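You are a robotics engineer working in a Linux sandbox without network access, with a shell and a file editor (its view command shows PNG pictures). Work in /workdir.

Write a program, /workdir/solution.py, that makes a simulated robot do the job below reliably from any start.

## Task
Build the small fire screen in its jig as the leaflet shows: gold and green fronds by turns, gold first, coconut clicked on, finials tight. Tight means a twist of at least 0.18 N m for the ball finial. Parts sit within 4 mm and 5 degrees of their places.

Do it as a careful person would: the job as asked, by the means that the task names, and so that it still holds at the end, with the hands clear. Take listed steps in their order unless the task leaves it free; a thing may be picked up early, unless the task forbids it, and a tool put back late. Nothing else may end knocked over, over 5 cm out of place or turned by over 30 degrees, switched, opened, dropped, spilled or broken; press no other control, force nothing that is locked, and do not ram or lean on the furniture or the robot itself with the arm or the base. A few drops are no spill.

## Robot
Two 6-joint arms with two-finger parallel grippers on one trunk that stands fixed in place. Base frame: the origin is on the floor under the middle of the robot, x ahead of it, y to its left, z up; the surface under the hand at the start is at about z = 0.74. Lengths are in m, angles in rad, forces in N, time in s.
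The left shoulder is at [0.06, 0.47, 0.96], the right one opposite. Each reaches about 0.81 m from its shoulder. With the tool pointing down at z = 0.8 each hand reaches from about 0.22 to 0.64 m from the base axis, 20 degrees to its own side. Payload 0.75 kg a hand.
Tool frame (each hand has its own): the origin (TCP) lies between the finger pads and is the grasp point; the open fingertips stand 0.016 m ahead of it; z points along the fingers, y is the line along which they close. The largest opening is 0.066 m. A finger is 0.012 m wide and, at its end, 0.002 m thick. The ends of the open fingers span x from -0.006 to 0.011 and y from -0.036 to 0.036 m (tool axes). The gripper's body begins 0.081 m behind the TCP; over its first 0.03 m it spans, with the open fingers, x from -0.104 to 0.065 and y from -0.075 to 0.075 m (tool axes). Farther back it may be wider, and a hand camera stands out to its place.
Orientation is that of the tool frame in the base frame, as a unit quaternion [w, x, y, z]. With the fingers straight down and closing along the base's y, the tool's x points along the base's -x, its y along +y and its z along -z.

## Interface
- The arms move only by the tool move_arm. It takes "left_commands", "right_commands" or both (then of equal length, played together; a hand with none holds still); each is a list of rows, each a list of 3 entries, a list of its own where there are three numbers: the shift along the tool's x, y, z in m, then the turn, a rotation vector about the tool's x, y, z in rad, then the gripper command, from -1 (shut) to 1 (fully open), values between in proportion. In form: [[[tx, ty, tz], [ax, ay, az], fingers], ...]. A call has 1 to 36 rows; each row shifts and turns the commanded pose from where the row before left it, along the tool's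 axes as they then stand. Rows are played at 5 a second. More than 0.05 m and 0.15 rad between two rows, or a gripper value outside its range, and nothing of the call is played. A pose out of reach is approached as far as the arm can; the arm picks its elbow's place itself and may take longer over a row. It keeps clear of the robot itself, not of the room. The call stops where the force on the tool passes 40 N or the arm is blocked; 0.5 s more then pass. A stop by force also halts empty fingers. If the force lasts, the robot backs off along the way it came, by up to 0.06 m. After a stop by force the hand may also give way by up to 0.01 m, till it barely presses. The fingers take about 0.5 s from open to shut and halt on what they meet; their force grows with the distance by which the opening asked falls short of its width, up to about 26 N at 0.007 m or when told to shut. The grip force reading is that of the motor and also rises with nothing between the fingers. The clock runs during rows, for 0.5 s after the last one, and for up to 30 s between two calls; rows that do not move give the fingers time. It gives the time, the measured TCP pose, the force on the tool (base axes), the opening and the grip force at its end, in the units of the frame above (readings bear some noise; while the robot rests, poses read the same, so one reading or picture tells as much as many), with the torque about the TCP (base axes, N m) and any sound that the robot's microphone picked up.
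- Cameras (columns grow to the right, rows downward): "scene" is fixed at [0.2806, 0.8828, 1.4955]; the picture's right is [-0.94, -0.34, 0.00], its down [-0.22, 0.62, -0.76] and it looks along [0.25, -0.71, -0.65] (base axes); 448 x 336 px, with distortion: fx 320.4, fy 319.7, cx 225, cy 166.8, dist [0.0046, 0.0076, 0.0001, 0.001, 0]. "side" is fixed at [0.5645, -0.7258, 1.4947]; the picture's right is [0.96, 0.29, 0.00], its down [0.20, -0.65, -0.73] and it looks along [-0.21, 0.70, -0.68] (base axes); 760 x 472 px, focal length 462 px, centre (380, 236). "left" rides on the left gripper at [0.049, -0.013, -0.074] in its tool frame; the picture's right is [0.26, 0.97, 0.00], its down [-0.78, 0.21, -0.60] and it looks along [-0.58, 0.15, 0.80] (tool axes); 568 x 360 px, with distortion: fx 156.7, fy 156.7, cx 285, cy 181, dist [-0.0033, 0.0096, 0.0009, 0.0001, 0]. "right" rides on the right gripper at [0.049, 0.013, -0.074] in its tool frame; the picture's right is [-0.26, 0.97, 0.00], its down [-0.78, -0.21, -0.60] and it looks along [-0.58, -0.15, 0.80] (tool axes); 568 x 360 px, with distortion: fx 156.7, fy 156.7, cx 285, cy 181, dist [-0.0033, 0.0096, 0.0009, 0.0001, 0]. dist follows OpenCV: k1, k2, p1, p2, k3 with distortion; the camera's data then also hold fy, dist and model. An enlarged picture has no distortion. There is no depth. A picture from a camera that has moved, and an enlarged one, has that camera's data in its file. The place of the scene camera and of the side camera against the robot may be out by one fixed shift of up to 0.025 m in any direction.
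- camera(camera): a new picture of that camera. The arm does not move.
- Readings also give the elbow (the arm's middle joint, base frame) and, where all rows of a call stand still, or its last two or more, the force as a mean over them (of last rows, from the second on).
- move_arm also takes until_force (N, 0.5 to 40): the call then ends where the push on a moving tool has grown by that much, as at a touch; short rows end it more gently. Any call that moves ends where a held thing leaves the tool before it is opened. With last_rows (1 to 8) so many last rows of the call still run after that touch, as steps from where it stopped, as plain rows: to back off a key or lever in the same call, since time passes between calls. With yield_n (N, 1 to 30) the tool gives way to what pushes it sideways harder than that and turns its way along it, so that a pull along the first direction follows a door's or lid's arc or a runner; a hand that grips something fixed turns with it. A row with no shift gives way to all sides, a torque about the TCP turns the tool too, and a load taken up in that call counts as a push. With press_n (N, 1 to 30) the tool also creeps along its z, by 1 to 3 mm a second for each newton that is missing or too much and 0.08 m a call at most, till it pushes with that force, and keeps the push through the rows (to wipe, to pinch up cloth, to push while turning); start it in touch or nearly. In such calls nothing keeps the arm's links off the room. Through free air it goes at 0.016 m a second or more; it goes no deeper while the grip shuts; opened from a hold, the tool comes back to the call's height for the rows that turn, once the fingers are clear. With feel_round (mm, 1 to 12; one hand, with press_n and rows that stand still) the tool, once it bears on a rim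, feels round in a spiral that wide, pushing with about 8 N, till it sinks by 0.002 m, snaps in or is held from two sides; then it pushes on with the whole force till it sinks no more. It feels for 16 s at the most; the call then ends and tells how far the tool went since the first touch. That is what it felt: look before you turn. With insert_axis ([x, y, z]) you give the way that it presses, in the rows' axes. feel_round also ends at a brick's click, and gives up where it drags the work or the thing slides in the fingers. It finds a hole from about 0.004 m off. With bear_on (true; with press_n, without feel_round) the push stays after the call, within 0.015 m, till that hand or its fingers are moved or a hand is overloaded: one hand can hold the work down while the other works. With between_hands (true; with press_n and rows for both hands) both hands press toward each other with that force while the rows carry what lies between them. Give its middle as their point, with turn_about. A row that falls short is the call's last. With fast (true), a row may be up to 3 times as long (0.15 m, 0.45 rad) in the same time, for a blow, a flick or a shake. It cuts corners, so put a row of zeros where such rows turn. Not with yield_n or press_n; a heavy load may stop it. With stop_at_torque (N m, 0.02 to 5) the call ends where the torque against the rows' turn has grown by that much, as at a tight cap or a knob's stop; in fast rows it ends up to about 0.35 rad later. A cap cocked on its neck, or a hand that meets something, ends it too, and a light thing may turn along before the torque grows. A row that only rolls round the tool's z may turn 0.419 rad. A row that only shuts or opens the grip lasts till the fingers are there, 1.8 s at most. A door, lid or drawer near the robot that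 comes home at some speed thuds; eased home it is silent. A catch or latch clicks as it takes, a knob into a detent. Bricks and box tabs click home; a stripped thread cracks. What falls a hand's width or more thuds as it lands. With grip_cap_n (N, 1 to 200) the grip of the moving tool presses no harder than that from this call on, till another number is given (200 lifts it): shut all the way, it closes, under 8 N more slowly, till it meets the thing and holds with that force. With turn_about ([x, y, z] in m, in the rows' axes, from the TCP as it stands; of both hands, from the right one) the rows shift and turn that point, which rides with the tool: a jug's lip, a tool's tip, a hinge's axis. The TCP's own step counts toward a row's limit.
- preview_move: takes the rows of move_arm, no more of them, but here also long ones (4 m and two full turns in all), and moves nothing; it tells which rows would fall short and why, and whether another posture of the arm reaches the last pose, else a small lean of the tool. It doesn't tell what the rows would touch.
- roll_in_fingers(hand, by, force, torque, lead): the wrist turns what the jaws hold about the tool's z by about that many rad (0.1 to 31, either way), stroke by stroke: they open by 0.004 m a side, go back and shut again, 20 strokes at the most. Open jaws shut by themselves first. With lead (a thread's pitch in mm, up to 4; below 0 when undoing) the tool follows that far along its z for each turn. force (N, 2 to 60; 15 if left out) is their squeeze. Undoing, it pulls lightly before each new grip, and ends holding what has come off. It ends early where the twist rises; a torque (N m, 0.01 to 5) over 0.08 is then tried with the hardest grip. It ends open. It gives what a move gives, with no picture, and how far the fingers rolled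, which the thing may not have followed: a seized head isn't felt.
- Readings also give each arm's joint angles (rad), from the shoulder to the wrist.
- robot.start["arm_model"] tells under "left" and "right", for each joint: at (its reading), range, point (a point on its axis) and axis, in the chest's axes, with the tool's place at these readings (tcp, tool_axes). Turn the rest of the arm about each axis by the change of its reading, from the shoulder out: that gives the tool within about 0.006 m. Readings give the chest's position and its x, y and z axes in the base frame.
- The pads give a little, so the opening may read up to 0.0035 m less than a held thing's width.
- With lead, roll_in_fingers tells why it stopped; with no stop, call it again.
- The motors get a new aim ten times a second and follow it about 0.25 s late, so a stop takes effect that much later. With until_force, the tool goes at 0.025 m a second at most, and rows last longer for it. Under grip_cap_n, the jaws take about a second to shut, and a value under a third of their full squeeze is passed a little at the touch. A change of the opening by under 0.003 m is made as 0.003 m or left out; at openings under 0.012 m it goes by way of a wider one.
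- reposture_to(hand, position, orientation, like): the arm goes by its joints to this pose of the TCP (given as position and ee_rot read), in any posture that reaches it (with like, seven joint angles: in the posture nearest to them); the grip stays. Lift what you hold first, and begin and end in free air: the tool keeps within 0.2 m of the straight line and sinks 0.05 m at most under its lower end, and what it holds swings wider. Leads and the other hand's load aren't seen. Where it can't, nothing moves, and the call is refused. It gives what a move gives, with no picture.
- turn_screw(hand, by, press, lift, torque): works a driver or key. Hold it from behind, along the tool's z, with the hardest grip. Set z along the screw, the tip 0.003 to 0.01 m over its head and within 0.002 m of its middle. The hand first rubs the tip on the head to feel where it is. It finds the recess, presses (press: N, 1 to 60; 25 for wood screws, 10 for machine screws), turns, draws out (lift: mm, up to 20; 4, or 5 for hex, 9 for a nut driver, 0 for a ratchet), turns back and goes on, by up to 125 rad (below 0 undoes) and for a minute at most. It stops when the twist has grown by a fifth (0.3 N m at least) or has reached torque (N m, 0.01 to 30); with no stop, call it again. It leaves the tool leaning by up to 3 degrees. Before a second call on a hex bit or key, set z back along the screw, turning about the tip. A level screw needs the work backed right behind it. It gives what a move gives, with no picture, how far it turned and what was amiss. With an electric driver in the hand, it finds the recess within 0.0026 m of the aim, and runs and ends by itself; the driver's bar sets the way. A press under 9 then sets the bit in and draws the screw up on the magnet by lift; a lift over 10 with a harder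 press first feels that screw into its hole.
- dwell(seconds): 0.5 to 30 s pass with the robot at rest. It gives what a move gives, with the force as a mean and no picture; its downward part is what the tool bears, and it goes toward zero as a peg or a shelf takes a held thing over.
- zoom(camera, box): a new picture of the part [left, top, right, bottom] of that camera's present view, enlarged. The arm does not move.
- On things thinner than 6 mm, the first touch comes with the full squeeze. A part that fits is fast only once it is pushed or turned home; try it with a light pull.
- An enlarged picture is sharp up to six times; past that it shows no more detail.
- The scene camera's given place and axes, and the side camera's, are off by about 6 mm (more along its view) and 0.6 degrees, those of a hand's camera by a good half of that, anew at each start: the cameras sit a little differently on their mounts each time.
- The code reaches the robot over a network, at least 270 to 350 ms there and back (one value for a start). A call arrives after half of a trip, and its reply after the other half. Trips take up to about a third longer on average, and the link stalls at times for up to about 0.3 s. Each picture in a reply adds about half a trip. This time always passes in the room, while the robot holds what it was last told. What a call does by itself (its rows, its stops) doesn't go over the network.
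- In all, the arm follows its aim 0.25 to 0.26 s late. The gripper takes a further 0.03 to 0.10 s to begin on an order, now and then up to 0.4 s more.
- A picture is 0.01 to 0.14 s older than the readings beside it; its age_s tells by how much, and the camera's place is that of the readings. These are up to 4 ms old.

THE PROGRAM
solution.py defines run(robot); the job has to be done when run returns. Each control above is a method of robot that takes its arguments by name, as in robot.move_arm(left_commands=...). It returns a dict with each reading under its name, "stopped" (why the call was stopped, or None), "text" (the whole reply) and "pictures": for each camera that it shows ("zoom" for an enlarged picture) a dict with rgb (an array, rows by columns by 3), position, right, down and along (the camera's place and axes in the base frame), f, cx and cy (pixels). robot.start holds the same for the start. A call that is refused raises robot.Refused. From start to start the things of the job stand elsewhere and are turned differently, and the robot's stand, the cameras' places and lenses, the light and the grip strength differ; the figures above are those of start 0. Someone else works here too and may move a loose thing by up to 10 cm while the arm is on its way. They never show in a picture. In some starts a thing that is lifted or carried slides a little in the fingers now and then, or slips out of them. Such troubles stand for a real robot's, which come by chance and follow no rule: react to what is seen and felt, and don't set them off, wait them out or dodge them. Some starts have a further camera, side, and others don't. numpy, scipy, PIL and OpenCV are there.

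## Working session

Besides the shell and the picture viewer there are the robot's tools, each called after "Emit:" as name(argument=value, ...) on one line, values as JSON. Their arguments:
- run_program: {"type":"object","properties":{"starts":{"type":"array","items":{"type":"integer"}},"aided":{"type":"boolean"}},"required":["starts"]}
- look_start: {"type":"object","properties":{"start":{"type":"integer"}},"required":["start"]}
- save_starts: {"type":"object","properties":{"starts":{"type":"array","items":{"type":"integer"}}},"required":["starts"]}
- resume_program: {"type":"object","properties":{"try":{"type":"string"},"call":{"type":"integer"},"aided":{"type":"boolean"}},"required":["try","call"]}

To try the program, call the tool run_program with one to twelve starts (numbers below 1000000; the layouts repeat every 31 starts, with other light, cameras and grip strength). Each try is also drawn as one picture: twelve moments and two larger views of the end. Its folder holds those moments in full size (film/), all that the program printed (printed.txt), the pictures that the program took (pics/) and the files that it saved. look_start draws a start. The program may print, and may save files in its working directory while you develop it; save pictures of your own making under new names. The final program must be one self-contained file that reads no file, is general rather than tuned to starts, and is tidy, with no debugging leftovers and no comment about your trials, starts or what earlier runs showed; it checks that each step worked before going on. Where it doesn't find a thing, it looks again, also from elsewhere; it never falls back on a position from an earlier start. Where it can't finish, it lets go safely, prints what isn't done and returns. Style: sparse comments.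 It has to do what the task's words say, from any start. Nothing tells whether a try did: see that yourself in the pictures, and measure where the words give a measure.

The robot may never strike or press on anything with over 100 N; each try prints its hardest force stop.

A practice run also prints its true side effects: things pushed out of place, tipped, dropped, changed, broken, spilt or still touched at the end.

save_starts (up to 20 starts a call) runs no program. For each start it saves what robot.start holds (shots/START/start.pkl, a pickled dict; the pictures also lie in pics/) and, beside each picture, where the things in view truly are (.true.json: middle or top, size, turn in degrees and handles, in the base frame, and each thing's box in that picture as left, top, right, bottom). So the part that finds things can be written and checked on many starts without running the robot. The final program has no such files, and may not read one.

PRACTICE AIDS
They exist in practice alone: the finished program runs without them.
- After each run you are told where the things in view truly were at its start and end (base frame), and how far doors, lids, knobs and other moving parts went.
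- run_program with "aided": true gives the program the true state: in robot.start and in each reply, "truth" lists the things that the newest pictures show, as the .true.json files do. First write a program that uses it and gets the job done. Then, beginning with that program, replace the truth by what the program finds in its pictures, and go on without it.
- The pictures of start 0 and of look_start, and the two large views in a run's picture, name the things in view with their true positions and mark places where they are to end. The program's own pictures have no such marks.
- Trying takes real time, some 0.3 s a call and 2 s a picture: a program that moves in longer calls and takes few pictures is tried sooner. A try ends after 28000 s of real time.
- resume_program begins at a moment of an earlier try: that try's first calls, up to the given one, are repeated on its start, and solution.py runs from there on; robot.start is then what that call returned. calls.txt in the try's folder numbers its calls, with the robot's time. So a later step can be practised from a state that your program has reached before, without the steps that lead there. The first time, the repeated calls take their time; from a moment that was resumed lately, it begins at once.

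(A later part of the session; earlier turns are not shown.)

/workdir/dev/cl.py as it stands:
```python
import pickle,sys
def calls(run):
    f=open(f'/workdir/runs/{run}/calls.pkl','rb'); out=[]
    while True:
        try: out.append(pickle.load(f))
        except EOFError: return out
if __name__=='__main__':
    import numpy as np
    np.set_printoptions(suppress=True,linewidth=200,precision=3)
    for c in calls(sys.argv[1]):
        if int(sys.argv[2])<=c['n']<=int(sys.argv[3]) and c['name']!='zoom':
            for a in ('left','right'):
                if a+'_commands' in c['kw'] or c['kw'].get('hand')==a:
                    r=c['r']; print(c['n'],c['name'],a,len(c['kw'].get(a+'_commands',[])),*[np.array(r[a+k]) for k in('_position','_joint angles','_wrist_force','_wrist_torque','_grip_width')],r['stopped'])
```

Emit:
run_program(starts=[94,95,97,101,102,103,106,107,114,116,118,121], aided=true)

```text
start 94: the program ran to its end; ended at 1580 s after 917 calls; force stops 0; side effects: none; picture: runs/017_start94/film.png
truly, at the start (base frame, m): socketed copper rail middle [0.422, 0.014, 0.796], turned -93.0 degrees; plain copper rail middle [0.354, 0.017, 0.782], turned -93.0 degrees; arched foot middle [0.497, -0.526, 0.804], turned 176.0 degrees; copper upright middle [0.59, -0.447, 0.875], turned -97.0 degrees; arched foot middle [0.449, -0.561, 0.796], turned 175.0 degrees; copper upright middle [0.633, -0.508, 0.875], turned -97.0 degrees; brass mesh panel middle [0.524, 0.436, 0.859], turned 2.0 degrees; palm trunk middle [0.584, 0.509, 0.76], turned 166.0 degrees; drooping gold frond middle [0.648, 0.269, 0.813], turned -90.0 degrees; arching gold frond middle [0.583, 0.293, 0.799], turned -90.0 degrees; rising gold frond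 middle [0.512, 0.297, 0.794], turned -90.0 degrees; upright gold frond middle [0.447, 0.279, 0.816], turned -90.0 degrees; drooping green frond middle [0.637, -0.253, 0.813], turned -89.0 degrees; arching green frond middle [0.572, -0.277, 0.799], turned -90.0 degrees; rising green frond middle [0.501, -0.282, 0.794], turned -89.0 degrees; upright green frond middle [0.437, -0.264, 0.816], turned -90.0 degrees
truly, at the end (base frame, m): socketed copper rail middle [0.563, 0.01, 0.814], turned -90.0 degrees; plain copper rail middle [0.354, 0.017, 0.782], turned -93.0 degrees; arched foot middle [0.585, -0.15, 0.797], turned -90.0 degrees; copper upright middle [0.583, 0.17, 0.936], turned -32.0 degrees; arched foot middle [0.585, 0.17, 0.797], turned 90.0 degrees; copper upright middle [0.584, -0.15, 0.936], turned -48.0 degrees; brass mesh panel middle [0.528, 0.434, 0.859], turned 0.0 degrees; palm trunk middle [0.541, -0.063, 0.894], turned -90.0 degrees; drooping gold frond middle [0.539, -0.021, 0.884], turned -90.0 degrees; arching gold frond middle [0.542, 0.002, 0.922], turned -90.0 degrees; rising gold frond middle [0.538, 0.005, 0.968], turned -90.0 degrees; upright gold frond middle [0.54, -0.013, 1.005], turned -90.0 degrees; drooping green frond middle [0.539, -0.073, 0.893], turned -90.0 degrees; arching green frond middle [0.541, -0.095, 0.931], turned -90.0 degrees; rising green frond middle [0.538, -0.097, 0.977], turned -90.0 degrees; upright green frond middle [0.541, -0.081, 1.012], turned -90.0 degrees
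no grip brings the arching gold frond to its place
the coconut does not go in
the coconut does not sit in its place
the panel sticks to the panel rack
the panel sticks to the panel rack
the panel has moved
the panel sticks to the panel rack
the panel sticks to the panel rack
the panel sticks to the panel rack
the panel has moved
the panel sticks to the panel rack
the panel has moved
the panel sticks to the panel rack
the panel sticks to the panel rack
the panel sticks to the panel rack
the panel sticks to the panel rack
the panel has moved
the panel sticks to the panel rack
the panel sticks to the panel rack
the panel has moved
the panel sticks to the panel rack
Not done: panel, plain rail, finial, finial

start 95: the program ran to its end; ended at 2011 s after 1333 calls; force stops 3, the hardest at 40 N; side effects: none; picture: runs/017_start95/film.png
truly, at the start (base frame, m): socketed copper rail middle [0.383, -0.003, 0.796], turned -89.0 degrees; plain copper rail middle [0.314, -0.005, 0.782], turned -89.0 degrees; arched foot middle [0.348, -0.528, 0.787], turned 94.0 degrees; copper upright middle [0.548, -0.409, 0.875], turned -91.0 degrees; arched foot middle [0.412, -0.462, 0.805], turned -91.0 degrees; copper upright middle [0.597, -0.464, 0.875], turned -91.0 degrees; brass mesh panel middle [0.464, 0.497, 0.859], turned 14.0 degrees; palm trunk middle [0.477, -0.003, 0.761], turned -57.0 degrees; drooping gold frond middle [0.58, 0.27, 0.813], turned -87.0 degrees; arching gold frond middle [0.514, 0.29, 0.799], turned -87.0 degrees; rising gold frond middle [0.442, 0.29, 0.794], turned -87.0 degrees; upright gold frond middle [0.379, 0.268, 0.816], turned -87.0 degrees; drooping green frond middle [0.613, -0.267, 0.813], turned -92.0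 degrees; arching green frond middle [0.547, -0.289, 0.799], turned -92.0 degrees; rising green frond middle [0.476, -0.29, 0.794], turned -92.0 degrees; upright green frond middle [0.412, -0.27, 0.816], turned -92.0 degrees
truly, at the end (base frame, m): socketed copper rail middle [0.514, 0.01, 0.814], turned -90.0 degrees; plain copper rail middle [0.612, 0.187, 0.779], turned -45.0 degrees; arched foot middle [0.535, -0.15, 0.797], turned -90.0 degrees; copper upright middle [0.535, -0.15, 0.935], turned -72.0 degrees; arched foot middle [0.535, 0.17, 0.797], turned 90.0 degrees; copper upright middle [0.535, 0.17, 0.935], turned -95.0 degrees; brass mesh panel middle [0.54, 0.008, 0.917], turned -90.0 degrees; palm trunk middle [0.493, -0.063, 0.894], turned -90.0 degrees; drooping gold frond middle [0.491, -0.022, 0.885], turned -90.0 degrees; arching gold frond middle [0.495, 0.002, 0.922], turned -91.0 degrees; rising gold frond middle [0.494, 0.005, 0.968], turned -93.0 degrees; upright gold frond middle [0.495, -0.011, 1.004], turned -90.0 degrees; drooping green frond middle [0.491, -0.073, 0.893], turned -90.0 degrees; arching green frond middle [0.497, -0.096, 0.931], turned -87.0 degrees; rising green frond middle [0.494, -0.098, 0.978], turned -87.0 degrees; upright green frond middle [0.497, -0.084, 1.012], turned -91.0 degrees
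the rising gold frond sticks to the gold rack
the upright gold frond has moved
the right arm cannot follow a straight line
the right arm cannot follow a straight line
the plain rail has moved
the top rail has missed the panel
a move was stopped: the plain rail slipped out
no grip brings the plain rail to its place
no grip brings the plain rail to its place
no grip brings the plain rail to its place
no grip brings the plain rail to its place
no grip brings the plain rail to its place
the panel is not where it was expected
no grip brings the plain rail to its place
no grip brings the plain rail to its place
no grip brings the plain rail to its place
Not done: plain rail, finial, finial

start 97: the program ran to its end; ended at 2357 s after 1219 calls; force stops 0; side effects: none; picture: runs/017_start97/film.png
truly, at the start (base frame, m): socketed copper rail middle [0.439, 0.06, 0.796], turned -90.0 degrees; plain copper rail middle [0.37, 0.06, 0.782], turned -90.0 degrees; arched foot middle [0.419, -0.487, 0.787], turned 111.0 degrees; copper upright middle [0.564, -0.342, 0.875], turned -89.0 degrees; arched foot middle [0.43, -0.399, 0.805], turned -89.0 degrees; copper upright middle [0.615, -0.397, 0.875], turned -89.0 degrees; brass mesh panel middle [0.586, 0.548, 0.859], turned 10.0 degrees; palm trunk middle [0.623, 0.251, 0.761], turned 141.0 degrees; drooping gold frond middle [0.648, 0.319, 0.813], turned -90.0 degrees; arching gold frond middle [0.583, 0.343, 0.799], turned -90.0 degrees; rising gold frond middle [0.512, 0.347, 0.794], turned -90.0 degrees; upright gold frond middle [0.447, 0.329, 0.816], turned -90.0 degrees; drooping green frond middle [0.637, -0.202, 0.813], turned -91.0 degrees; arching green frond middle [0.571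, -0.224, 0.799], turned -91.0 degrees; rising green frond middle [0.5, -0.226, 0.794], turned -91.0 degrees; upright green frond middle [0.436, -0.206, 0.816], turned -91.0 degrees
truly, at the end (base frame, m): socketed copper rail middle [0.563, 0.06, 0.814], turned -90.0 degrees; plain copper rail middle [0.584, 0.06, 1.026], turned -90.0 degrees; arched foot middle [0.585, 0.22, 0.797], turned -90.0 degrees; copper upright middle [0.585, -0.1, 0.935], turned -111.0 degrees; arched foot middle [0.585, -0.1, 0.797], turned -90.0 degrees; copper upright middle [0.585, 0.22, 0.935], turned -71.0 degrees; brass mesh panel middle [0.585, 0.061, 0.917], turned -90.0 degrees; palm trunk middle [0.543, -0.013, 0.894], turned -90.0 degrees; drooping gold frond middle [0.54, 0.029, 0.885], turned -90.0 degrees; arching gold frond middle [0.544, 0.052, 0.922], turned -90.0 degrees; rising gold frond middle [0.541, 0.056, 0.969], turned -90.0 degrees; upright gold frond middle [0.545, 0.037, 1.005], turned -92.0 degrees; drooping green frond middle [0.54, -0.023, 0.893], turned -90.0 degrees; arching green frond middle [0.543, -0.045, 0.931], turned -90.0 degrees; rising green frond middle [0.54, -0.047, 0.978], turned -91.0 degrees; upright green frond middle [0.545, -0.031, 1.012], turned -90.0 degrees
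a move was stopped: the socketed rail slipped out
the hand is blocked at the socketed rail
the rising gold frond sticks to the gold rack
the coconut does not sit in its place
the finial is not where it was expected
The fire screen is built.

start 101: the program ran to its end; ended at 1921 s after 1106 calls; force stops 2, the hardest at 40 N; side effects: none; picture: runs/017_start101/film.png
truly, at the start (base frame, m): socketed copper rail middle [0.389, 0.11, 0.796], turned -90.0 degrees; plain copper rail middle [0.32, 0.11, 0.782], turned -90.0 degrees; arched foot middle [0.337, -0.27, 0.757], turned -90.0 degrees; copper upright middle [0.53, -0.315, 0.875], turned -90.0 degrees; arched foot middle [0.424, -0.452, 0.787], turned 115.0 degrees; copper upright middle [0.58, -0.37, 0.875], turned -90.0 degrees; brass mesh panel middle [0.467, 0.569, 0.859], turned 2.0 degrees; palm trunk middle [0.508, 0.123, 0.761], turned -96.0 degrees; drooping gold frond middle [0.591, 0.382, 0.813], turned -87.0 degrees; arching gold frond middle [0.524, 0.402, 0.799], turned -87.0 degrees; rising gold frond middle [0.453, 0.402, 0.794], turned -87.0 degrees; upright gold frond middle [0.39, 0.38, 0.816], turned -87.0 degrees; drooping green frond middle [0.603, -0.145, 0.813], turned -88.0 degrees; arching green frond middle [0.538, -0.171, 0.799], turned -88.0 degrees; rising green frond middle [0.467, -0.177, 0.794], turned -88.0 degrees; upright green frond middle [0.402, -0.16, 0.816], turned -89.0 degrees
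truly, at the end (base frame, m): socketed copper rail middle [0.514, 0.11, 0.814], turned -90.0 degrees; plain copper rail middle [0.533, 0.11, 1.026], turned 90.0 degrees; arched foot middle [0.535, -0.05, 0.797], turned 90.0 degrees; copper upright middle [0.534, 0.27, 0.936], turned -87.0 degrees; arched foot middle [0.535, 0.27, 0.797], turned -90.0 degrees; copper upright middle [0.534, -0.05, 0.936], turned -75.0 degrees; brass mesh panel middle [0.534, 0.112, 0.917], turned -90.0 degrees; palm trunk middle [0.492, 0.038, 0.894], turned -90.0 degrees; drooping gold frond middle [0.489, 0.079, 0.885], turned -90.0 degrees; arching gold frond middle [0.492, 0.103, 0.922], turned -90.0 degrees; rising gold frond middle [0.488, 0.106, 0.969], turned -90.0 degrees; upright gold frond middle [0.492, 0.089, 1.005], turned -91.0 degrees; drooping green frond middle [0.489, 0.028, 0.893], turned -90.0 degrees; arching green frond middle [0.492, 0.005, 0.931], turned -90.0 degrees; rising green frond middle [0.488, 0.002, 0.975], turned -90.0 degrees; upright green frond middle [0.491, 0.017, 1.012], turned -90.0 degrees
the foot has moved
no grip brings the arching green frond to its place
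the coconut is not where it was expected
the coconut does not sit in its place
the coconut does not sit in its place
a move was stopped: stopped in row 3 (left hand): the force on the tool passed its limit at 40 N (the readings are from after the stop); the commanded pose is now the measured one
the hand is blocked at the plain rail
the plain rail sticks to the rail rack
the finial is not where it was expected
no grip brings the finial to its place
no grip brings the finial to its place
no grip brings the finial to its place
no grip brings the finial to its place
no grip brings the finial to its place
no grip brings the finial to its place
no grip brings the finial to its place
no grip brings the finial to its place
no grip brings the finial to its place
no grip brings the finial to its place
no grip brings the finial to its place
no grip brings the finial to its place
no grip brings the finial to its place
no grip brings the finial to its place
no grip brings the finial to its place
no grip brings the finial to its place
no grip brings the finial to its place
Not done: finial

start 102: the program ran to its end; ended at 2123 s after 1070 calls; force stops 0; side effects: none; picture: runs/017_start102/film.png
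truly, at the start (base frame, m): socketed copper rail middle [0.368, 0.226, 0.796], turned -90.0 degrees; plain copper rail middle [0.299, 0.226, 0.782], turned -90.0 degrees; arched foot middle [0.4, -0.242, 0.796], turned -6.0 degrees; copper upright middle [0.584, -0.217, 0.875], turned -97.0 degrees; arched foot middle [0.526, -0.305, 0.787], turned -97.0 degrees; copper upright middle [0.626, -0.278, 0.875], turned -97.0 degrees; brass mesh panel middle [0.56, 0.703, 0.859], turned 0.0 degrees; palm trunk middle [0.523, 0.408, 0.761], turned -139.0 degrees; drooping gold frond middle [0.599, 0.511, 0.813], turned -85.0 degrees; arching gold frond middle [0.532, 0.528, 0.799], turned -85.0 degrees; rising gold frond middle [0.461, 0.525, 0.794], turned -85.0 degrees; upright gold frond middle [0.399, 0.501, 0.816], turned -85.0 degrees; drooping green frond middle [0.594, -0.047, 0.813], turned -89.0 degrees; arching green frond middle [0.53, -0.071, 0.799], turned -89.0 degrees; rising green frond middle [0.459, -0.076, 0.794], turned -89.0 degrees; upright green frond middle [0.394, -0.058, 0.816], turned -89.0 degrees
truly, at the end (base frame, m): socketed copper rail middle [0.514, 0.21, 0.814], turned -90.0 degrees; plain copper rail middle [0.534, 0.21, 1.026], turned -90.0 degrees; arched foot middle [0.535, 0.37, 0.797], turned 90.0 degrees; copper upright middle [0.535, 0.37, 0.936], turned -141.0 degrees; arched foot middle [0.535, 0.05, 0.797], turned -90.0 degrees; copper upright middle [0.534, 0.05, 0.936], turned -119.0 degrees; brass mesh panel middle [0.534, 0.212, 0.917], turned -90.0 degrees; palm trunk middle [0.493, 0.138, 0.894], turned -90.0 degrees; drooping gold frond middle [0.49, 0.179, 0.885], turned -90.0 degrees; arching gold frond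 middle [0.494, 0.203, 0.922], turned -90.0 degrees; rising gold frond middle [0.49, 0.206, 0.968], turned -90.0 degrees; upright gold frond middle [0.495, 0.188, 1.005], turned -92.0 degrees; drooping green frond middle [0.49, 0.127, 0.893], turned -90.0 degrees; arching green frond middle [0.494, 0.105, 0.931], turned -90.0 degrees; rising green frond middle [0.49, 0.103, 0.978], turned -91.0 degrees; upright green frond middle [0.495, 0.119, 1.012], turned -90.0 degrees
The fire screen is built.

start 103: the program ran to its end; ended at 1784 s after 1189 calls; force stops 1, the hardest at 40 N; side effects: none; picture: runs/017_start103/film.png
truly, at the start (base frame, m): socketed copper rail middle [0.439, 0.11, 0.796], turned -90.0 degrees; plain copper rail middle [0.37, 0.11, 0.782], turned -90.0 degrees; arched foot middle [0.483, -0.319, 0.796], turned -70.0 degrees; copper upright middle [0.597, -0.349, 0.875], turned -99.0 degrees; arched foot middle [0.413, -0.482, 0.752], turned -74.0 degrees; copper upright middle [0.638, -0.412, 0.875], turned -99.0 degrees; brass mesh panel middle [0.562, 0.598, 0.859], turned -7.0 degrees; palm trunk middle [0.566, 0.315, 0.75], turned 111.0 degrees; drooping gold frond middle [0.648, 0.37, 0.813], turned -90.0 degrees; arching gold frond middle [0.583, 0.394, 0.799], turned -90.0 degrees; rising gold frond middle [0.664, 0.387, 0.768], turned 168.0 degrees; upright gold frond middle [0.447, 0.379, 0.816], turned -90.0 degrees; drooping green frond middle [0.664, -0.173, 0.813], turned -90.0 degrees; arching green frond middle [0.599, -0.198, 0.799], turned -90.0 degrees; rising green frond middle [0.528, -0.202, 0.794], turned -90.0 degrees; upright green frond middle [0.463, -0.184, 0.816], turned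 -90.0 degrees
truly, at the end (base frame, m): socketed copper rail middle [0.564, 0.11, 0.814], turned -90.0 degrees; plain copper rail middle [0.502, 0.215, 0.901], turned 19.0 degrees; arched foot middle [0.585, 0.27, 0.797], turned 90.0 degrees; copper upright middle [0.585, 0.27, 0.935], turned -5.0 degrees; arched foot middle [0.585, -0.05, 0.797], turned -90.0 degrees; copper upright middle [0.585, -0.05, 0.935], turned 15.0 degrees; brass mesh panel middle [0.59, 0.11, 0.917], turned -90.0 degrees; palm trunk middle [0.543, 0.037, 0.894], turned -90.0 degrees; drooping gold frond middle [0.54, 0.079, 0.885], turned -89.0 degrees; arching gold frond middle [0.547, 0.102, 0.922], turned -94.0 degrees; rising gold frond middle [0.542, 0.106, 0.969], turned -91.0 degrees; upright gold frond middle [0.544, 0.087, 1.005], turned -89.0 degrees; drooping green frond middle [0.541, 0.027, 0.893], turned -90.0 degrees; arching green frond middle [0.543, 0.005, 0.931], turned -91.0 degrees; rising green frond middle [0.54, 0.003, 0.978], turned -91.0 degrees; upright green frond middle [0.545, 0.019, 1.012], turned -90.0 degrees
the coconut does not sit in its place
a move was stopped: stopped in row 3 (left hand): the force on the tool passed its limit at 40 N (the readings are from after the stop); the commanded pose is now the measured one
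the panel is not where it was expected
the top rail has missed the panel
the plain rail is not where it was expected
no grip brings the plain rail to its place
no grip brings the plain rail to its place
a move was stopped: the plain rail slipped out
the plain rail is not where it was expected
the plain rail cannot be found
Not done: plain rail, finial, finial

start 106: the program ran to its end; ended at 2045 s after 1125 calls; force stops 0; side effects: none; picture: runs/017_start106/film.png
truly, at the start (base frame, m): socketed copper rail middle [0.374, 0.159, 0.796], turned -91.0 degrees; plain copper rail middle [0.306, 0.16, 0.782], turned -91.0 degrees; arched foot middle [0.725, -0.332, 0.796], turned -96.0 degrees; copper upright middle [0.574, -0.293, 0.875], turned -85.0 degrees; arched foot middle [0.479, -0.452, 0.755], turned -64.0 degrees; copper upright middle [0.628, -0.343, 0.875], turned -85.0 degrees; brass mesh panel middle [0.443, 0.626, 0.859], turned 1.0 degrees; palm trunk middle [0.485, 0.196, 0.759], turned 69.0 degrees; drooping gold frond middle [0.596, 0.411, 0.813], turned -92.0 degrees; arching gold frond middle [0.532, 0.437, 0.799], turned -92.0 degrees; rising gold frond middle [0.461, 0.443, 0.794], turned -92.0 degrees; upright gold frond middle [0.396, 0.427, 0.816], turned -92.0 degrees; drooping green frond middle [0.628, -0.131, 0.813], turned -94.0 degrees; arching green frond middle [0.562, -0.151, 0.799], turned -94.0 degrees; rising green frond middle [0.491, -0.15, 0.794], turned -94.0 degrees; upright green frond middle [0.427, -0.128, 0.816], turned -94.0 degrees
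truly, at the end (base frame, m): socketed copper rail middle [0.514, 0.16, 0.814], turned -90.0 degrees; plain copper rail middle [0.534, 0.16, 1.026], turned 90.0 degrees; arched foot middle [0.535, 0.0, 0.797], turned -90.0 degrees; copper upright middle [0.535, 0.32, 0.935], turned -43.0 degrees; arched foot middle [0.535, 0.32, 0.797], turned 90.0 degrees; copper upright middle [0.535, 0.0, 0.935], turned -128.0 degrees; brass mesh panel middle [0.535, 0.16, 0.917], turned -90.0 degrees; palm trunk middle [0.492, 0.087, 0.894], turned -90.0 degrees; drooping gold frond middle [0.49, 0.129, 0.885], turned -90.0 degrees; arching gold frond middle [0.493, 0.152, 0.922], turned -90.0 degrees; rising gold frond middle [0.487, 0.155, 0.968], turned -87.0 degrees; upright gold frond middle [0.495, 0.139, 1.004], turned -90.0 degrees; drooping green frond middle [0.49, 0.077, 0.893], turned -90.0 degrees; arching green frond middle [0.493, 0.054, 0.931], turned -90.0 degrees; rising green frond middle [0.489, 0.052, 0.976], turned -91.0 degrees; upright green frond middle [0.497, 0.066, 1.012], turned -91.0 degrees
the foot has moved
no grip brings the foot to its place
no grip brings the foot to its place
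no grip brings the foot to its place
the coconut does not go in
the coconut does not go in
the left arm cannot follow a straight line
the left arm cannot follow a straight line
the left arm cannot follow a straight line
the left arm cannot follow a straight line
the left arm cannot follow a straight line
the left arm cannot follow a straight line
the left arm cannot follow a straight line
the left arm cannot follow a straight line
the left arm cannot follow a straight line
the left arm cannot follow a straight line
the left arm cannot follow a straight line
the left arm cannot follow a straight line
the left arm cannot follow a straight line
the left arm cannot follow a straight line
the left arm cannot follow a straight line
Not done: coconut, upright, upright, panel, plain rail, finial, finial
The fire screen is built.

start 107: the program ran to its end; ended at 2506 s after 1353 calls; force stops 0; side effects: none; picture: runs/017_start107/film.png
truly, at the start (base frame, m): socketed copper rail middle [0.439, 0.06, 0.796], turned -90.0 degrees; plain copper rail middle [0.37, 0.06, 0.782], turned -90.0 degrees; arched foot middle [0.54, -0.503, 0.787], turned -87.0 degrees; copper upright middle [0.604, -0.366, 0.875], turned -88.0 degrees; arched foot middle [0.404, -0.402, 0.796], turned 53.0 degrees; copper upright middle [0.655, -0.42, 0.875], turned -88.0 degrees; brass mesh panel middle [0.512, 0.519, 0.859], turned -3.0 degrees; palm trunk middle [0.539, 0.169, 0.762], turned -75.0 degrees; drooping gold frond middle [0.639, 0.319, 0.813], turned -91.0 degrees; arching gold frond middle [0.575, 0.345, 0.799], turned -91.0 degrees; rising gold frond middle [0.504, 0.35, 0.794], turned -91.0 degrees; upright gold frond middle [0.439, 0.334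, 0.816], turned -91.0 degrees; drooping green frond middle [0.719, -0.207, 0.813], turned -90.0 degrees; arching green frond middle [0.653, -0.231, 0.799], turned -90.0 degrees; rising green frond middle [0.582, -0.234, 0.794], turned -90.0 degrees; upright green frond middle [0.518, -0.216, 0.816], turned -90.0 degrees
truly, at the end (base frame, m): socketed copper rail middle [0.564, 0.06, 0.814], turned -90.0 degrees; plain copper rail middle [0.585, 0.06, 1.026], turned 90.0 degrees; arched foot middle [0.585, -0.1, 0.797], turned -90.0 degrees; copper upright middle [0.585, 0.22, 0.935], turned 129.0 degrees; arched foot middle [0.585, 0.22, 0.797], turned -90.0 degrees; copper upright middle [0.585, -0.1, 0.935], turned -74.0 degrees; brass mesh panel middle [0.585, 0.059, 0.917], turned -90.0 degrees; palm trunk middle [0.543, -0.012, 0.894], turned -90.0 degrees; drooping gold frond middle [0.541, 0.029, 0.885], turned -90.0 degrees; arching gold frond middle [0.545, 0.053, 0.922], turned -91.0 degrees; rising gold frond middle [0.542, 0.056, 0.968], turned -91.0 degrees; upright gold frond middle [0.545, 0.037, 1.006], turned -93.0 degrees; drooping green frond middle [0.54, -0.023, 0.893], turned -91.0 degrees; arching green frond middle [0.543, -0.045, 0.931], turned -91.0 degrees; rising green frond middle [0.539, -0.047, 0.978], turned -92.0 degrees; upright green frond middle [0.545, -0.031, 1.012], turned -90.0 degrees
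the left arm cannot follow a straight line
the rising gold frond sticks to the gold rack
the coconut does not sit in its place
the coconut does not sit in its place
the plain rail is not where it was expected
The fire screen is built.

start 114: the program ran to its end; ended at 202 s after 116 calls; force stops 0; side effects: none; picture: runs/017_start114/film.png
truly, at the start (base frame, m): socketed copper rail middle [0.425, 0.126, 0.796], turned -87.0 degrees; plain copper rail middle [0.356, 0.123, 0.782], turned -87.0 degrees; arched foot middle [0.443, -0.38, 0.796], turned -178.0 degrees; copper upright middle [0.572, -0.305, 0.875], turned -88.0 degrees; arched foot middle [0.659, -0.442, 0.787], turned -115.0 degrees; copper upright middle [0.623, -0.359, 0.875], turned -88.0 degrees; brass mesh panel middle [0.517, 0.572, 0.859], turned 6.0 degrees; palm trunk middle [0.62, 0.201, 0.76], turned -58.0 degrees; drooping gold frond middle [0.652, 0.369, 0.813], turned -90.0 degrees; arching gold frond middle [0.587, 0.393, 0.799], turned -90.0 degrees; rising gold frond middle [0.516, 0.397, 0.794], turned -90.0 degrees; upright gold frond middle [0.451, 0.38, 0.816], turned -90.0 degrees; drooping green frond middle [0.648, -0.149, 0.813], turned -90.0 degrees; arching green frond middle [0.583, -0.173, 0.799], turned -90.0 degrees; rising green frond middle [0.512, -0.177, 0.794], turned -90.0 degrees; upright green frond middle [0.447, -0.159, 0.816], turned -90.0 degrees
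truly, at the end (base frame, m): socketed copper rail middle [0.425, 0.126, 0.796], turned -87.0 degrees; plain copper rail middle [0.356, 0.123, 0.782], turned -87.0 degrees; arched foot middle [0.541, 0.161, 0.766], turned -76.0 degrees; copper upright middle [0.572, -0.305, 0.875], turned -88.0 degrees; arched foot middle [0.659, -0.442, 0.787], turned -115.0 degrees; copper upright middle [0.623, -0.359, 0.875], turned -88.0 degrees; brass mesh panel middle [0.517, 0.572, 0.859], turned 6.0 degrees; palm trunk middle [0.514, 0.672, 0.75], turned -71.0 degrees; drooping gold frond middle [0.652, 0.369, 0.813], turned -90.0 degrees; arching gold frond middle [0.587, 0.393, 0.799], turned -90.0 degrees; rising gold frond middle [0.516, 0.397, 0.794], turned -90.0 degrees; upright gold frond middle [0.451, 0.38, 0.816], turned -90.0 degrees; drooping green frond middle [0.648, -0.149, 0.813], turned -90.0 degrees; arching green frond middle [0.583, -0.173, 0.799], turned -90.0 degrees; rising green frond middle [0.512, -0.177, 0.794], turned -90.0 degrees; upright green frond middle [0.447, -0.159, 0.816], turned -90.0 degrees
the foot has moved
the foot has moved
no grip brings the foot to its place
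no grip brings the foot to its place
no grip brings the foot to its place
no grip brings the foot to its place
no grip brings the foot to its place
no grip brings the foot to its place
no grip brings the foot to its place
no grip brings the foot to its place
no grip brings the foot to its place
no grip brings the foot to its place
no grip brings the foot to its place
no grip brings the foot to its place
no grip brings the foot to its place
no grip brings the foot to its place
no grip brings the foot to its place
no grip brings the foot to its place
Not done: foot, foot, socketed rail, trunk, drooping gold frond, drooping green frond, arching gold frond, arching green frond, rising gold frond, rising green frond, upright gold frond, upright green frond, coconut, upright, upright, panel, plain rail, finial, finial

start 116: the program ran to its end; ended at 1587 s after 955 calls; force stops 0; side effects: none; picture: runs/017_start116/film.png
truly, at the start (base frame, m): socketed copper rail middle [0.389, 0.052, 0.796], turned -90.0 degrees; plain copper rail middle [0.321, 0.052, 0.782], turned -90.0 degrees; arched foot middle [0.752, -0.328, 0.796], turned 74.0 degrees; copper upright middle [0.636, -0.337, 0.875], turned -89.0 degrees; arched foot middle [0.553, -0.442, 0.796], turned -112.0 degrees; copper upright middle [0.687, -0.391, 0.875], turned -89.0 degrees; brass mesh panel middle [0.461, 0.549, 0.859], turned 8.0 degrees; palm trunk middle [0.492, 0.155, 0.763], turned 124.0 degrees; drooping gold frond middle [0.579, 0.342, 0.813], turned -84.0 degrees; arching gold frond middle [0.511, 0.359, 0.799], turned -84.0 degrees; rising gold frond middle [0.44, 0.355, 0.794], turned -84.0 degrees; upright gold frond middle [0.378, 0.33, 0.816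], turned -84.0 degrees; drooping green frond middle [0.598, -0.199, 0.813], turned -90.0 degrees; arching green frond middle [0.533, -0.223, 0.799], turned -90.0 degrees; rising green frond middle [0.462, -0.227, 0.794], turned -90.0 degrees; upright green frond middle [0.397, -0.209, 0.816], turned -90.0 degrees
truly, at the end (base frame, m): socketed copper rail middle [0.514, 0.06, 0.814], turned -90.0 degrees; plain copper rail middle [0.537, 0.06, 1.036], turned -91.0 degrees; arched foot middle [0.535, -0.1, 0.797], turned 90.0 degrees; copper upright middle [0.537, 0.22, 0.936], turned -74.0 degrees; arched foot middle [0.535, 0.22, 0.797], turned 90.0 degrees; copper upright middle [0.534, -0.1, 0.936], turned -60.0 degrees; brass mesh panel middle [0.532, 0.059, 0.917], turned -90.0 degrees; palm trunk middle [0.492, -0.013, 0.894], turned -90.0 degrees; drooping gold frond middle [0.49, 0.029, 0.885], turned -89.0 degrees; arching gold frond middle [0.493, 0.052, 0.922], turned -90.0 degrees; rising gold frond middle [0.489, 0.055, 0.968], turned -90.0 degrees; upright gold frond middle [0.493, 0.037, 1.005], turned -92.0 degrees; drooping green frond middle [0.49, -0.023, 0.893], turned -90.0 degrees; arching green frond middle [0.493, -0.046, 0.931], turned -90.0 degrees; rising green frond middle [0.489, -0.047, 0.978], turned -91.0 degrees; upright green frond middle [0.493, -0.031, 1.012], turned -90.0 degrees
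no grip brings the foot to its place
no grip brings the foot to its place
no grip brings the foot to its place
the rising gold frond sticks to the gold rack
the rising gold frond has moved
the coconut does not sit in its place
the plain rail does not sit in its place
no grip brings the plain rail to its place
no grip brings the plain rail to its place
no grip brings the plain rail to its place
no grip brings the plain rail to its place
no grip brings the plain rail to its place
no grip brings the plain rail to its place
no grip brings the plain rail to its place
no grip brings the plain rail to its place
no grip brings the plain rail to its place
no grip brings the plain rail to its place
no grip brings the plain rail to its place
no grip brings the plain rail to its place
no grip brings the plain rail to its place
no grip brings the plain rail to its place
no grip brings the plain rail to its place
no grip brings the plain rail to its place
no grip brings the plain rail to its place
Not done: plain rail, finial, finial

start 118: the program ran to its end; ended at 983 s after 622 calls; force stops 0; side effects: fs post0 on the floor; picture: runs/017_start118/film.png
truly, at the start (base frame, m): socketed copper rail middle [0.439, 0.11, 0.796], turned -90.0 degrees; plain copper rail middle [0.37, 0.11, 0.782], turned -90.0 degrees; arched foot middle [0.547, -0.452, 0.787], turned -56.0 degrees; copper upright middle [0.58, -0.315, 0.875], turned -90.0 degrees; arched foot middle [0.351, -0.448, 0.755], turned 58.0 degrees; copper upright middle [0.63, -0.37, 0.875], turned -90.0 degrees; brass mesh panel middle [0.576, 0.591, 0.859], turned 2.0 degrees; palm trunk middle [0.546, 0.314, 0.75], turned 111.0 degrees; drooping gold frond middle [0.648, 0.37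, 0.813], turned -90.0 degrees; arching gold frond middle [0.583, 0.394, 0.799], turned -90.0 degrees; rising gold frond middle [0.703, 0.281, 0.742], turned 152.0 degrees; upright gold frond middle [0.447, 0.379, 0.816], turned -90.0 degrees; drooping green frond middle [0.635, -0.16, 0.813], turned -96.0 degrees; arching green frond middle [0.568, -0.178, 0.799], turned -96.0 degrees; rising green frond middle [0.497, -0.174, 0.794], turned -96.0 degrees; upright green frond middle [0.434, -0.15, 0.816], turned -96.0 degrees
truly, at the end (base frame, m): socketed copper rail middle [0.564, 0.11, 0.814], turned -90.0 degrees; plain copper rail middle [0.371, 0.11, 0.782], turned -90.0 degrees; arched foot middle [0.585, 0.27, 0.797], turned 90.0 degrees; copper upright middle [0.795, -0.033, 0.011], turned -9.0 degrees; arched foot middle [0.585, -0.05, 0.797], turned -90.0 degrees; copper upright middle [0.584, 0.27, 0.936], turned 132.0 degrees; brass mesh panel middle [0.576, 0.591, 0.859], turned 2.0 degrees; palm trunk middle [0.542, 0.037, 0.894], turned -90.0 degrees; drooping gold frond middle [0.54, 0.079, 0.885], turned -90.0 degrees; arching gold frond middle [0.542, 0.101, 0.919], turned -90.0 degrees; rising gold frond middle [0.703, 0.287, 0.742], turned 160.0 degrees; upright gold frond middle [0.449, 0.379, 0.816], turned -90.0 degrees; drooping green frond middle [0.54, 0.028, 0.893], turned -90.0 degrees; arching green frond middle [0.541, 0.006, 0.93], turned -90.0 degrees; rising green frond middle [0.496, -0.174, 0.794], turned -96.0 degrees; upright green frond middle [0.434, -0.15, 0.816], turned -96.0 degrees
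the left arm does not reach
the trunk is not where it was expected
no grip brings the rising gold frond to its place
a move was stopped: the rising gold frond slipped out
no grip brings the rising gold frond to its place
no grip brings the rising gold frond to its place
no grip brings the rising gold frond to its place
no grip brings the rising gold frond to its place
no grip brings the rising gold frond to its place
no grip brings the rising gold frond to its place
no grip brings the rising gold frond to its place
no grip brings the rising gold frond to its place
no grip brings the rising gold frond to its place
no grip brings the rising gold frond to its place
no grip brings the rising gold frond to its place
no grip brings the rising gold frond to its place
no grip brings the rising gold frond to its place
no grip brings the rising gold frond to its place
no grip brings the rising gold frond to its place
no grip brings the rising gold frond to its place
Not done: rising gold frond, rising green frond, upright gold frond, upright green frond, coconut, upright, upright, panel, plain rail, finial, finial
a move was stopped: the upright slipped out
the upright cannot be found
no grip brings the upright to its place
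no grip brings the upright to its place
no grip brings the upright to its place
no grip brings the upright to its place
no grip brings the upright to its place
no grip brings the upright to its place
no grip brings the upright to its place
no grip brings the upright to its place
no grip brings the upright to its place
no grip brings the upright to its place
no grip brings the upright to its place
no grip brings the upright to its place
no grip brings the upright to its place
no grip brings the upright to its place
no grip brings the upright to its place
no grip brings the upright to its place
no grip brings the upright to its place
no grip brings the upright to its place
Not done: upright, panel, plain rail, finial, finial

start 121: the program ran to its end; ended at 1575 s after 989 calls; force stops 2, the hardest at 42 N; side effects: none; picture: runs/017_start121/film.png
truly, at the start (base frame, m): socketed copper rail middle [0.423, 0.128, 0.796], turned -89.0 degrees; plain copper rail middle [0.354, 0.127, 0.782], turned -89.0 degrees; arched foot middle [0.48, -0.431, 0.787], turned 112.0 degrees; copper upright middle [0.664, -0.327, 0.875], turned -99.0 degrees; arched foot middle [0.617, -0.374, 0.796], turned 171.0 degrees; copper upright middle [0.705, -0.39, 0.875], turned -99.0 degrees; brass mesh panel middle [0.572, 0.601, 0.859], turned -3.0 degrees; palm trunk middle [0.583, 0.231, 0.76], turned -150.0 degrees; drooping gold frond middle [0.648, 0.37, 0.813], turned -90.0 degrees; arching gold frond middle [0.583, 0.393, 0.799], turned -90.0 degrees; rising gold frond middle [0.512, 0.397, 0.794], turned -90.0 degrees; upright gold frond middle [0.447, 0.379, 0.816], turned -90.0 degrees; drooping green frond middle [0.648, -0.149, 0.813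], turned -90.0 degrees; arching green frond middle [0.583, -0.173, 0.799], turned -90.0 degrees; rising green frond middle [0.512, -0.177, 0.794], turned -90.0 degrees; upright green frond middle [0.447, -0.159, 0.816], turned -90.0 degrees
truly, at the end (base frame, m): socketed copper rail middle [0.563, 0.11, 0.814], turned -90.0 degrees; plain copper rail middle [0.37, 0.105, 0.782], turned -89.0 degrees; arched foot middle [0.585, 0.27, 0.797], turned 90.0 degrees; copper upright middle [0.584, 0.27, 0.936], turned -94.0 degrees; arched foot middle [0.585, -0.05, 0.797], turned -90.0 degrees; copper upright middle [0.584, -0.051, 0.936], turned -39.0 degrees; brass mesh panel middle [0.589, 0.107, 0.918], turned -90.0 degrees; palm trunk middle [0.542, 0.037, 0.894], turned -90.0 degrees; drooping gold frond middle [0.54, 0.079, 0.885], turned -90.0 degrees; arching gold frond middle [0.543, 0.102, 0.922], turned -90.0 degrees; rising gold frond middle [0.54, 0.105, 0.968], turned -90.0 degrees; upright gold frond middle [0.542, 0.087, 1.005], turned -90.0 degrees; drooping green frond middle [0.54, 0.027, 0.893], turned -90.0 degrees; arching green frond middle [0.543, 0.005, 0.931], turned -90.0 degrees; rising green frond middle [0.538, 0.003, 0.978], turned -91.0 degrees; upright green frond middle [0.544, 0.019, 1.012], turned -90.0 degrees
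the left arm cannot follow a straight line
the coconut does not sit in its place
the coconut does not sit in its place
the coconut does not sit in its place
the coconut does not sit in its place
the coconut does not sit in its place
the coconut does not sit in its place
the coconut does not sit in its place
a move was stopped: stopped in row 7 (left hand): the force on the tool passed its limit at 42 N (the readings are from after the stop); the commanded pose is now the measured one
the plain rail has moved
the hand is blocked at the plain rail
a move was stopped: stopped in row 3 (left hand): the force on the tool passed its limit at 40 N (the readings are from after the stop); the commanded pose is now the measured one
the panel is not where it was expected
no grip brings the panel to its place
no grip brings the panel to its place
no grip brings the panel to its place
no grip brings the panel to its place
no grip brings the panel to its place
no grip brings the panel to its place
no grip brings the panel to its place
no grip brings the panel to its place
no grip brings the panel to its place
no grip brings the panel to its place
no grip brings the panel to its place
no grip brings the panel to its place
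no grip brings the panel to its place
no grip brings the panel to its place
no grip brings the panel to its place
no grip brings the panel to its place
no grip brings the panel to its place
Not done: panel, plain rail, finial, finial
```

```bash
cd /workdir; for s in 95 97 101 103 107 121; do echo == $s; grep -n "straighten\|panel lean\|passed its limit" runs/017_start$s/log.txt | sed -E 's/^[0-9]+:\[([0-9]+) [^]]*\]/\1/' | cut -c1-90 | head -12; done; for s in 102 106 116; do echo == $s; grep "panel lean" runs/017_start$s/log.txt | sed -E 's/^\[([0-9]+) [^]]*\]/\1/' | head -7; done
```

```text
== 95
684   panel lean -2.9 abs -5.8 rail 0.8 base 0.4
685 straighten 3.1196312638274133 ('left', array([[ 0.14, -0.42, -0.9 ],
689   panel lean -2.4 abs -5.0 rail -0.6 base 0.2
701   panel lean -10.2 abs -14.7 rail -3.1 base 1.8
701 straighten 3.1544692229528972 ('left', array([[ 0.21, -0.57, -0.79],
705   panel lean -8.8 abs -9.3 rail -2.7 base 0.4
718   panel lean 10.5 abs 10.1 rail 1.5 base -0.1
718 straighten 3.0521838817762657 ('left', array([[ 0.19, -0.42, -0.89],
722   panel lean 10.7 abs 9.8 rail 1.2 base 0.3
747   panel lean 11.6 abs 9.4 rail 0.7 base 1.6
747 straighten 3.163370253017208 ('left', array([[ 0.19, -0.42, -0.89],
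751   panel lean 10.8 abs 10.2 rail 2.4 base 0.0
== 97
716   panel lean -10.3 abs -14.6 rail -1.7 base 1.7
717 straighten 3.470413768862646 ('left', array([[ 0.24, -0.42, -0.88],
721   panel lean -10.5 abs -13.8 rail -2.0 base 0.8
734   panel lean 9.7 abs 7.6 rail -2.1 base -0.0
734 straighten 3.6120951227969784 ('left', array([[ 0.24, -0.42, -0.88],
738   panel lean 9.8 abs 8.6 rail -3.0 base -1.0
750   panel lean 10.0 abs 8.8 rail 0.6 base -1.1
750 straighten 3.6299793419603352 ('left', array([[ 0.24, -0.42, -0.88],
754   panel lean 10.2 abs 9.1 rail 1.2 base -1.2
792   panel lean 11.6 abs 10.7 rail -1.4 base -2.0
807   panel lean 0.4 abs 0.8 rail -1.8 base -0.2
814   panel lean -0.2 abs 0.6 rail -0.8 base -1.3
== 101
775   panel lean -3.2 abs -6.4 rail -1.3 base 0.7
776 straighten 0.5860668286047677 ('left', array([[ 0.  , -0.57, -0.82],
780   panel lean -3.2 abs -5.8 rail -0.8 base 0.2
792   panel lean -10.3 abs -12.8 rail -1.0 base 0.3
792 straighten 0.5916884471023219 ('left', array([[ 0.  , -0.57, -0.82],
796   panel lean -10.5 abs -12.8 rail -1.1 base 0.2
799 STOP move_arm stopped in row 3 (left hand): the force on the tool passed its limit at 
799 TROUBLE a move was stopped: stopped in row 3 (left hand): the force on the tool passed
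803   panel lean -8.3 abs -6.2 rail -0.3 base -2.3
803 straighten 0.5886033195901106 ('left', array([[ 0.  , -0.57, -0.82],
808   panel lean 10.5 abs 12.2 rail -0.3 base -3.3
821   panel lean -8.1 abs -10.1 rail -1.9 base -0.9
== 103
704   panel lean -1.4 abs -3.3 rail -0.1 base -0.3
705 straighten 2.551377716921237 ('left', array([[ 0.13, -0.57, -0.81],
709   panel lean -1.5 abs -3.6 rail -3.0 base 0.0
721   panel lean -11.2 abs -13.6 rail -2.6 base 0.6
721 straighten 2.528377306405773 ('left', array([[ 0.18, -0.57, -0.8 ],
725   panel lean -10.6 abs -12.9 rail -2.3 base 0.8
729 STOP move_arm stopped in row 3 (left hand): the force on the tool passed its limit at 
729 TROUBLE a move was stopped: stopped in row 3 (left hand): the force on the tool passed
743   panel lean 10.7 abs 9.6 rail -0.6 base -0.0
743 straighten 2.4883690724081746 ('left', array([[ 0.14, -0.57, -0.81],
747   panel lean 10.0 abs 10.6 rail -2.1 base -1.4
759   panel lean 9.9 abs 10.7 rail -2.2 base -1.4
== 107
837   panel lean -8.7 abs -13.3 rail -1.7 base 2.1
838 straighten 3.598799471525351 ('left', array([[ 0.24, -0.42, -0.88],
842   panel lean -8.6 abs -10.7 rail -1.9 base -0.2
854   panel lean -10.6 abs -14.6 rail -1.9 base 1.6
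854 straighten 3.5731584943297197 ('left', array([[ 0.24, -0.42, -0.88],
858   panel lean -10.6 abs -13.8 rail -2.1 base 0.8
870   panel lean -12.1 abs -15.1 rail -3.2 base 0.4
870 straighten 3.6286786653817296 ('left', array([[ 0.24, -0.42, -0.88],
874   panel lean -11.7 abs -15.0 rail -1.3 base 0.3
908   panel lean 7.6 abs 12.4 rail 1.8 base -5.7
908 straighten 3.5864058927598257 ('left', array([[ 0.24, -0.42, -0.88],
912   panel lean 10.4 abs 13.9 rail 0.6 base -3.9
== 121
799   panel lean -8.4 abs -12.6 rail 2.6 base 1.1
800 straighten 2.326396840814883 ('left', array([[ 0.13, -0.57, -0.81],
804   panel lean -8.4 abs -10.8 rail -0.4 base 0.2
816   panel lean -11.0 abs -14.4 rail -2.1 base 0.8
816 straighten 2.369544717526053 ('left', array([[ 0.13, -0.57, -0.81],
820   panel lean -10.9 abs -13.5 rail -1.9 base -0.0
832   panel lean -10.9 abs -13.5 rail -1.2 base 0.1
832 straighten 2.3269740389098144 ('left', array([[ 0.13, -0.57, -0.81],
836   panel lean -11.4 abs -14.4 rail -2.1 base 0.6
850 STOP move_arm stopped in row 7 (left hand): the force on the tool passed its limit at 
850 TROUBLE a move was stopped: stopped in row 7 (left hand): the force on the tool passed
853   panel lean -10.6 abs -14.0 rail -1.7 base 0.5
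== 102
610   panel lean -3.1 abs -4.9 rail -1.8 base -0.7
614   panel lean -3.1 abs -5.0 rail -1.3 base -0.8
617   panel lean -3.2 abs -6.2 rail -1.6 base 0.4
641   panel lean -6.8 abs -5.2 rail -0.1 base -3.8
654   panel lean -1.0 abs 1.5 rail -0.2 base -3.4
661   panel lean -1.2 abs -0.2 rail -2.3 base -3.2
== 106
751   panel lean -0.6 abs -3.5 rail 0.0 base 0.3
755   panel lean -0.5 abs -3.4 rail -1.0 base 0.4
758   panel lean -0.7 abs -3.1 rail -0.5 base -0.0
785   panel lean 2.0 abs -2.1 rail -3.3 base 1.8
797   panel lean 2.5 abs -2.1 rail -4.4 base 2.6
804   panel lean 2.5 abs -1.6 rail -4.7 base 2.2
== 116
733   panel lean -0.5 abs -3.6 rail -0.1 base 0.0
737   panel lean -0.3 abs -3.7 rail 0.4 base 0.1
740   panel lean -0.4 abs -3.3 rail -0.5 base -0.3
767   panel lean 0.7 abs -1.3 rail -3.1 base -0.8
786   panel lean 0.9 abs 2.9 rail -1.7 base -0.9
838   panel lean -2.1 abs 1.0 rail -2.6 base -2.5
841   panel lean -5.9 abs -3.8 rail -2.3 base -1.5
```

```bash
cd /workdir; ./lr 017_start101 776 810 210 | awk '!(/look panel/ && seen[$1]++)' | cut -c1-190; cd dev; cat > t.py <<'EOF'
from cl import calls
import numpy as np
for c in calls('017_start101'):
    if 781<=c['n']<=799 and c['name']=='move_arm':
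        r=c['r']; print(c['n'],len(c['kw'].get('left_commands',[])),round(c['kw']['left_commands'][-1][2],2),r['left_position'],r['left_grip_width'],r['left_gripper_force'],r['left_wrist_force'],r['time_s'])
EOF
python t.py
```

```text
776 ===== panel call 776
776 straighten 0.5860668286047677 (larray([[0. , -0.57, -0.82],
777 travel left 3 18 [0.9 -0.5 0.2] [0. -0.2 0.2] [-0.42 0.59 0.83 -0.57 1.43 2.7]
780 look panel [lds] [-0.4 0.6 -0.] [0.1 0.1 0.] panel:0.96/955 upright:0.97/772 foot:0.94/276 jig:0.90/1561 upright:0.94/482 foot:0.83/187 socketed :0.84/2103
780 panel lean -3.2 abs -5.8 rail -0.8 base 0.2
781 glide 0.0 [11.3 13.8 20.] [-1.2 -2.3 1.5] [3.3 3. 16.5] [0.34 0.1 -0.05] 
782 glide 0.0 [11. 13.6 20.1] [-1.4 -2. 1.6] [3.2 4.9 17.3] [0.37 0.08 -0.03] 
783 glide 0.0 [11.7 13.5 19.7] [-1.5 -2.1 1.9] [3.9 5.5 21.8] [0.4 0.13 -0.08] 
784 glide 0.0 [10.2 13.2 19.5] [-1.4 -1.9 1.7] [3.8 8.1 29.9] [0.44 0.1 -0.07] 
789 glide 0.0 [-16.2 -20.2 -11.4] [1.5 1.3 -2.7] [-5.8 3.4 -2.] [-0.1 -0.1 0.05] 
792 look panel [lds] [0.7 -2.3 0.3] [-0.1 -2.1 0.] panel:0.91/1280 upright:0.98/728 foot:0.90/175 jig:0.92/1421 upright:0.95/447 foot:0.82/204 socketed :0.93/2036
792 panel lean -10.3 abs -12.8 rail -1.0 base 0.3
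792 straighten 0.5916884471023219 (larray([[0. , -0.57, -0.82],
793 travel left 2 3 [-13. -19.7 -11.] [1. 1.2 -2.6] [-0.46 0.61 0.82 -0.56 1.45 2.7]
796 look panel [lds] [-0.1 -0.2 -0.1] [0.1 0. -0.1] panel:0.98/1059 upright:0.99/724 foot:0.92/185 jig:0.94/1467 upright:0.97/452 foot:0.84/207 socketed :0.94/2164
796 panel lean -10.5 abs -12.8 rail -1.1 base 0.2
797 glide 0.0 [7.8 6.6 19.6] [-1.5 -2.5 0.7] [6.4 6.9 33.4] [0.59 -0.1 -0.01] 
798 glide 0.0 [7.5 6.7 19.7] [-1.5 -2.4 0.7] [6.6 5.1 33.8] [0.53 -0.12 -0.03] 
799 STOP move_arm stopped in row 3 (left hand): the force on the tool passed its limit at 40 N (the readings are from after the stop); the coanded pose is now the measured one
799 TROUBLE a move was stopped: stopped in row 3 (left hand): the force on the tool passed its limit at 40 N (the readings are from after the stop); the coanded pose is now the measured one
799 -- call 799
802 look panel [lds] [0.2 1.6 -1.2] [0.3 0.1 0.9] panel:0.33/1253 upright:0.93/704 foot:0.90/173 jig:0.92/1399 upright:0.94/455 foot:0.82/203 socketed :0.85/2412
803 look panel [ldsr] [-2.4 -0.4 1.8] [-0.8 1.9 0.] panel:0.56/2109 upright:0.93/732 foot:0.94/332 jig:0.90/1642 upright:0.90/1218 foot:0.84/199 socketed :0.79/3254
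803 panel lean -8.3 abs -6.2 rail -0.3 base -2.3
803 straighten 0.5886033195901106 (larray([[0. , -0.57, -0.82],
804 travel left 2 3 [2.9 -0.3 6.2] [-0.3 -1.3 0.3] [-0.42 0.58 0.81 -0.57 1.43 2.71]
807 look panel [lds] [2.2 -0.3 1.] [-0.3 -1. -0.2] panel:0.27/1089 upright:0.88/772 foot:0.94/296 jig:0.87/1604 upright:0.93/455 foot:0.80/182 socketed :0.78/2105
808 look panel [ldsr] [3.6 0. 0.9] [0.1 -1.3 -0.] panel:0.34/1458 upright:0.89/884 foot:0.94/447 jig:0.86/1846 upright:0.93/1170 foot:0.80/187 socketed :0.81/2616
808 panel lean 10.5 abs 12.2 rail -0.3 base -3.3
809 glide 0.0 [8.6 11.1 21.] [-1.2 -2.3 1.5] [-0.8 5.2 15.3] [0.37 0.05 0.02] 
810 glide 0.0 [8.3 11.2 21.1] [-1.3 -2.2 1.4] [-2.1 5.4 13.9] [0.32 -0.1 0.08] 
781 9 0.21 [0.5435, 0.1323, 1.0472] 0.0391 0.1 [3.3, 3.0, 16.5] 1290.0
782 4 0.21 [0.5432, 0.1322, 1.0472] 0.0389 0.0 [3.2, 4.9, 17.3] 1291.7
783 4 0.21 [0.5439, 0.1321, 1.0469] 0.0383 0.0 [3.9, 5.5, 21.8] 1293.3
784 4 0.21 [0.5424, 0.1317, 1.0466] 0.0382 0.1 [3.8, 8.1, 29.9] 1294.9
785 2 -0.33 [0.5432, 0.1335, 1.0419] 0.0211 0.1 [0.8, 9.6, 24.4] 1296.4
786 2 -0.55 [0.5428, 0.1338, 1.0398] 0.014 0.1 [0.0, 9.8, 21.7] 1297.8
787 2 -0.76 [0.5418, 0.1341, 1.0376] 0.0074 0.1 [-5.6, 12.4, 19.0] 1299.1
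788 2 0.21 [0.5358, 0.1223, 1.0467] 0.0383 0.0 [3.0, 6.7, 28.8] 1300.5
789 4 0.21 [0.5156, 0.1236, 1.0521] 0.0403 0.0 [-5.8, 3.4, -2.0] 1302.2
793 3 0.21 [0.5191, 0.1239, 1.052] 0.0403 0.0 [1.2, -0.8, 2.0] 1305.9
797 12 0.21 [0.5404, 0.125, 1.0465] 0.0383 0.0 [6.4, 6.9, 33.4] 1311.1
798 3 0.21 [0.5401, 0.1251, 1.0465] 0.0382 0.0 [6.6, 5.1, 33.8] 1312.6
799 3 0.21 [0.5385, 0.1248, 1.0477] 0.0401 0.2 [-5.3, 1.8, -0.9] 1314.2
```

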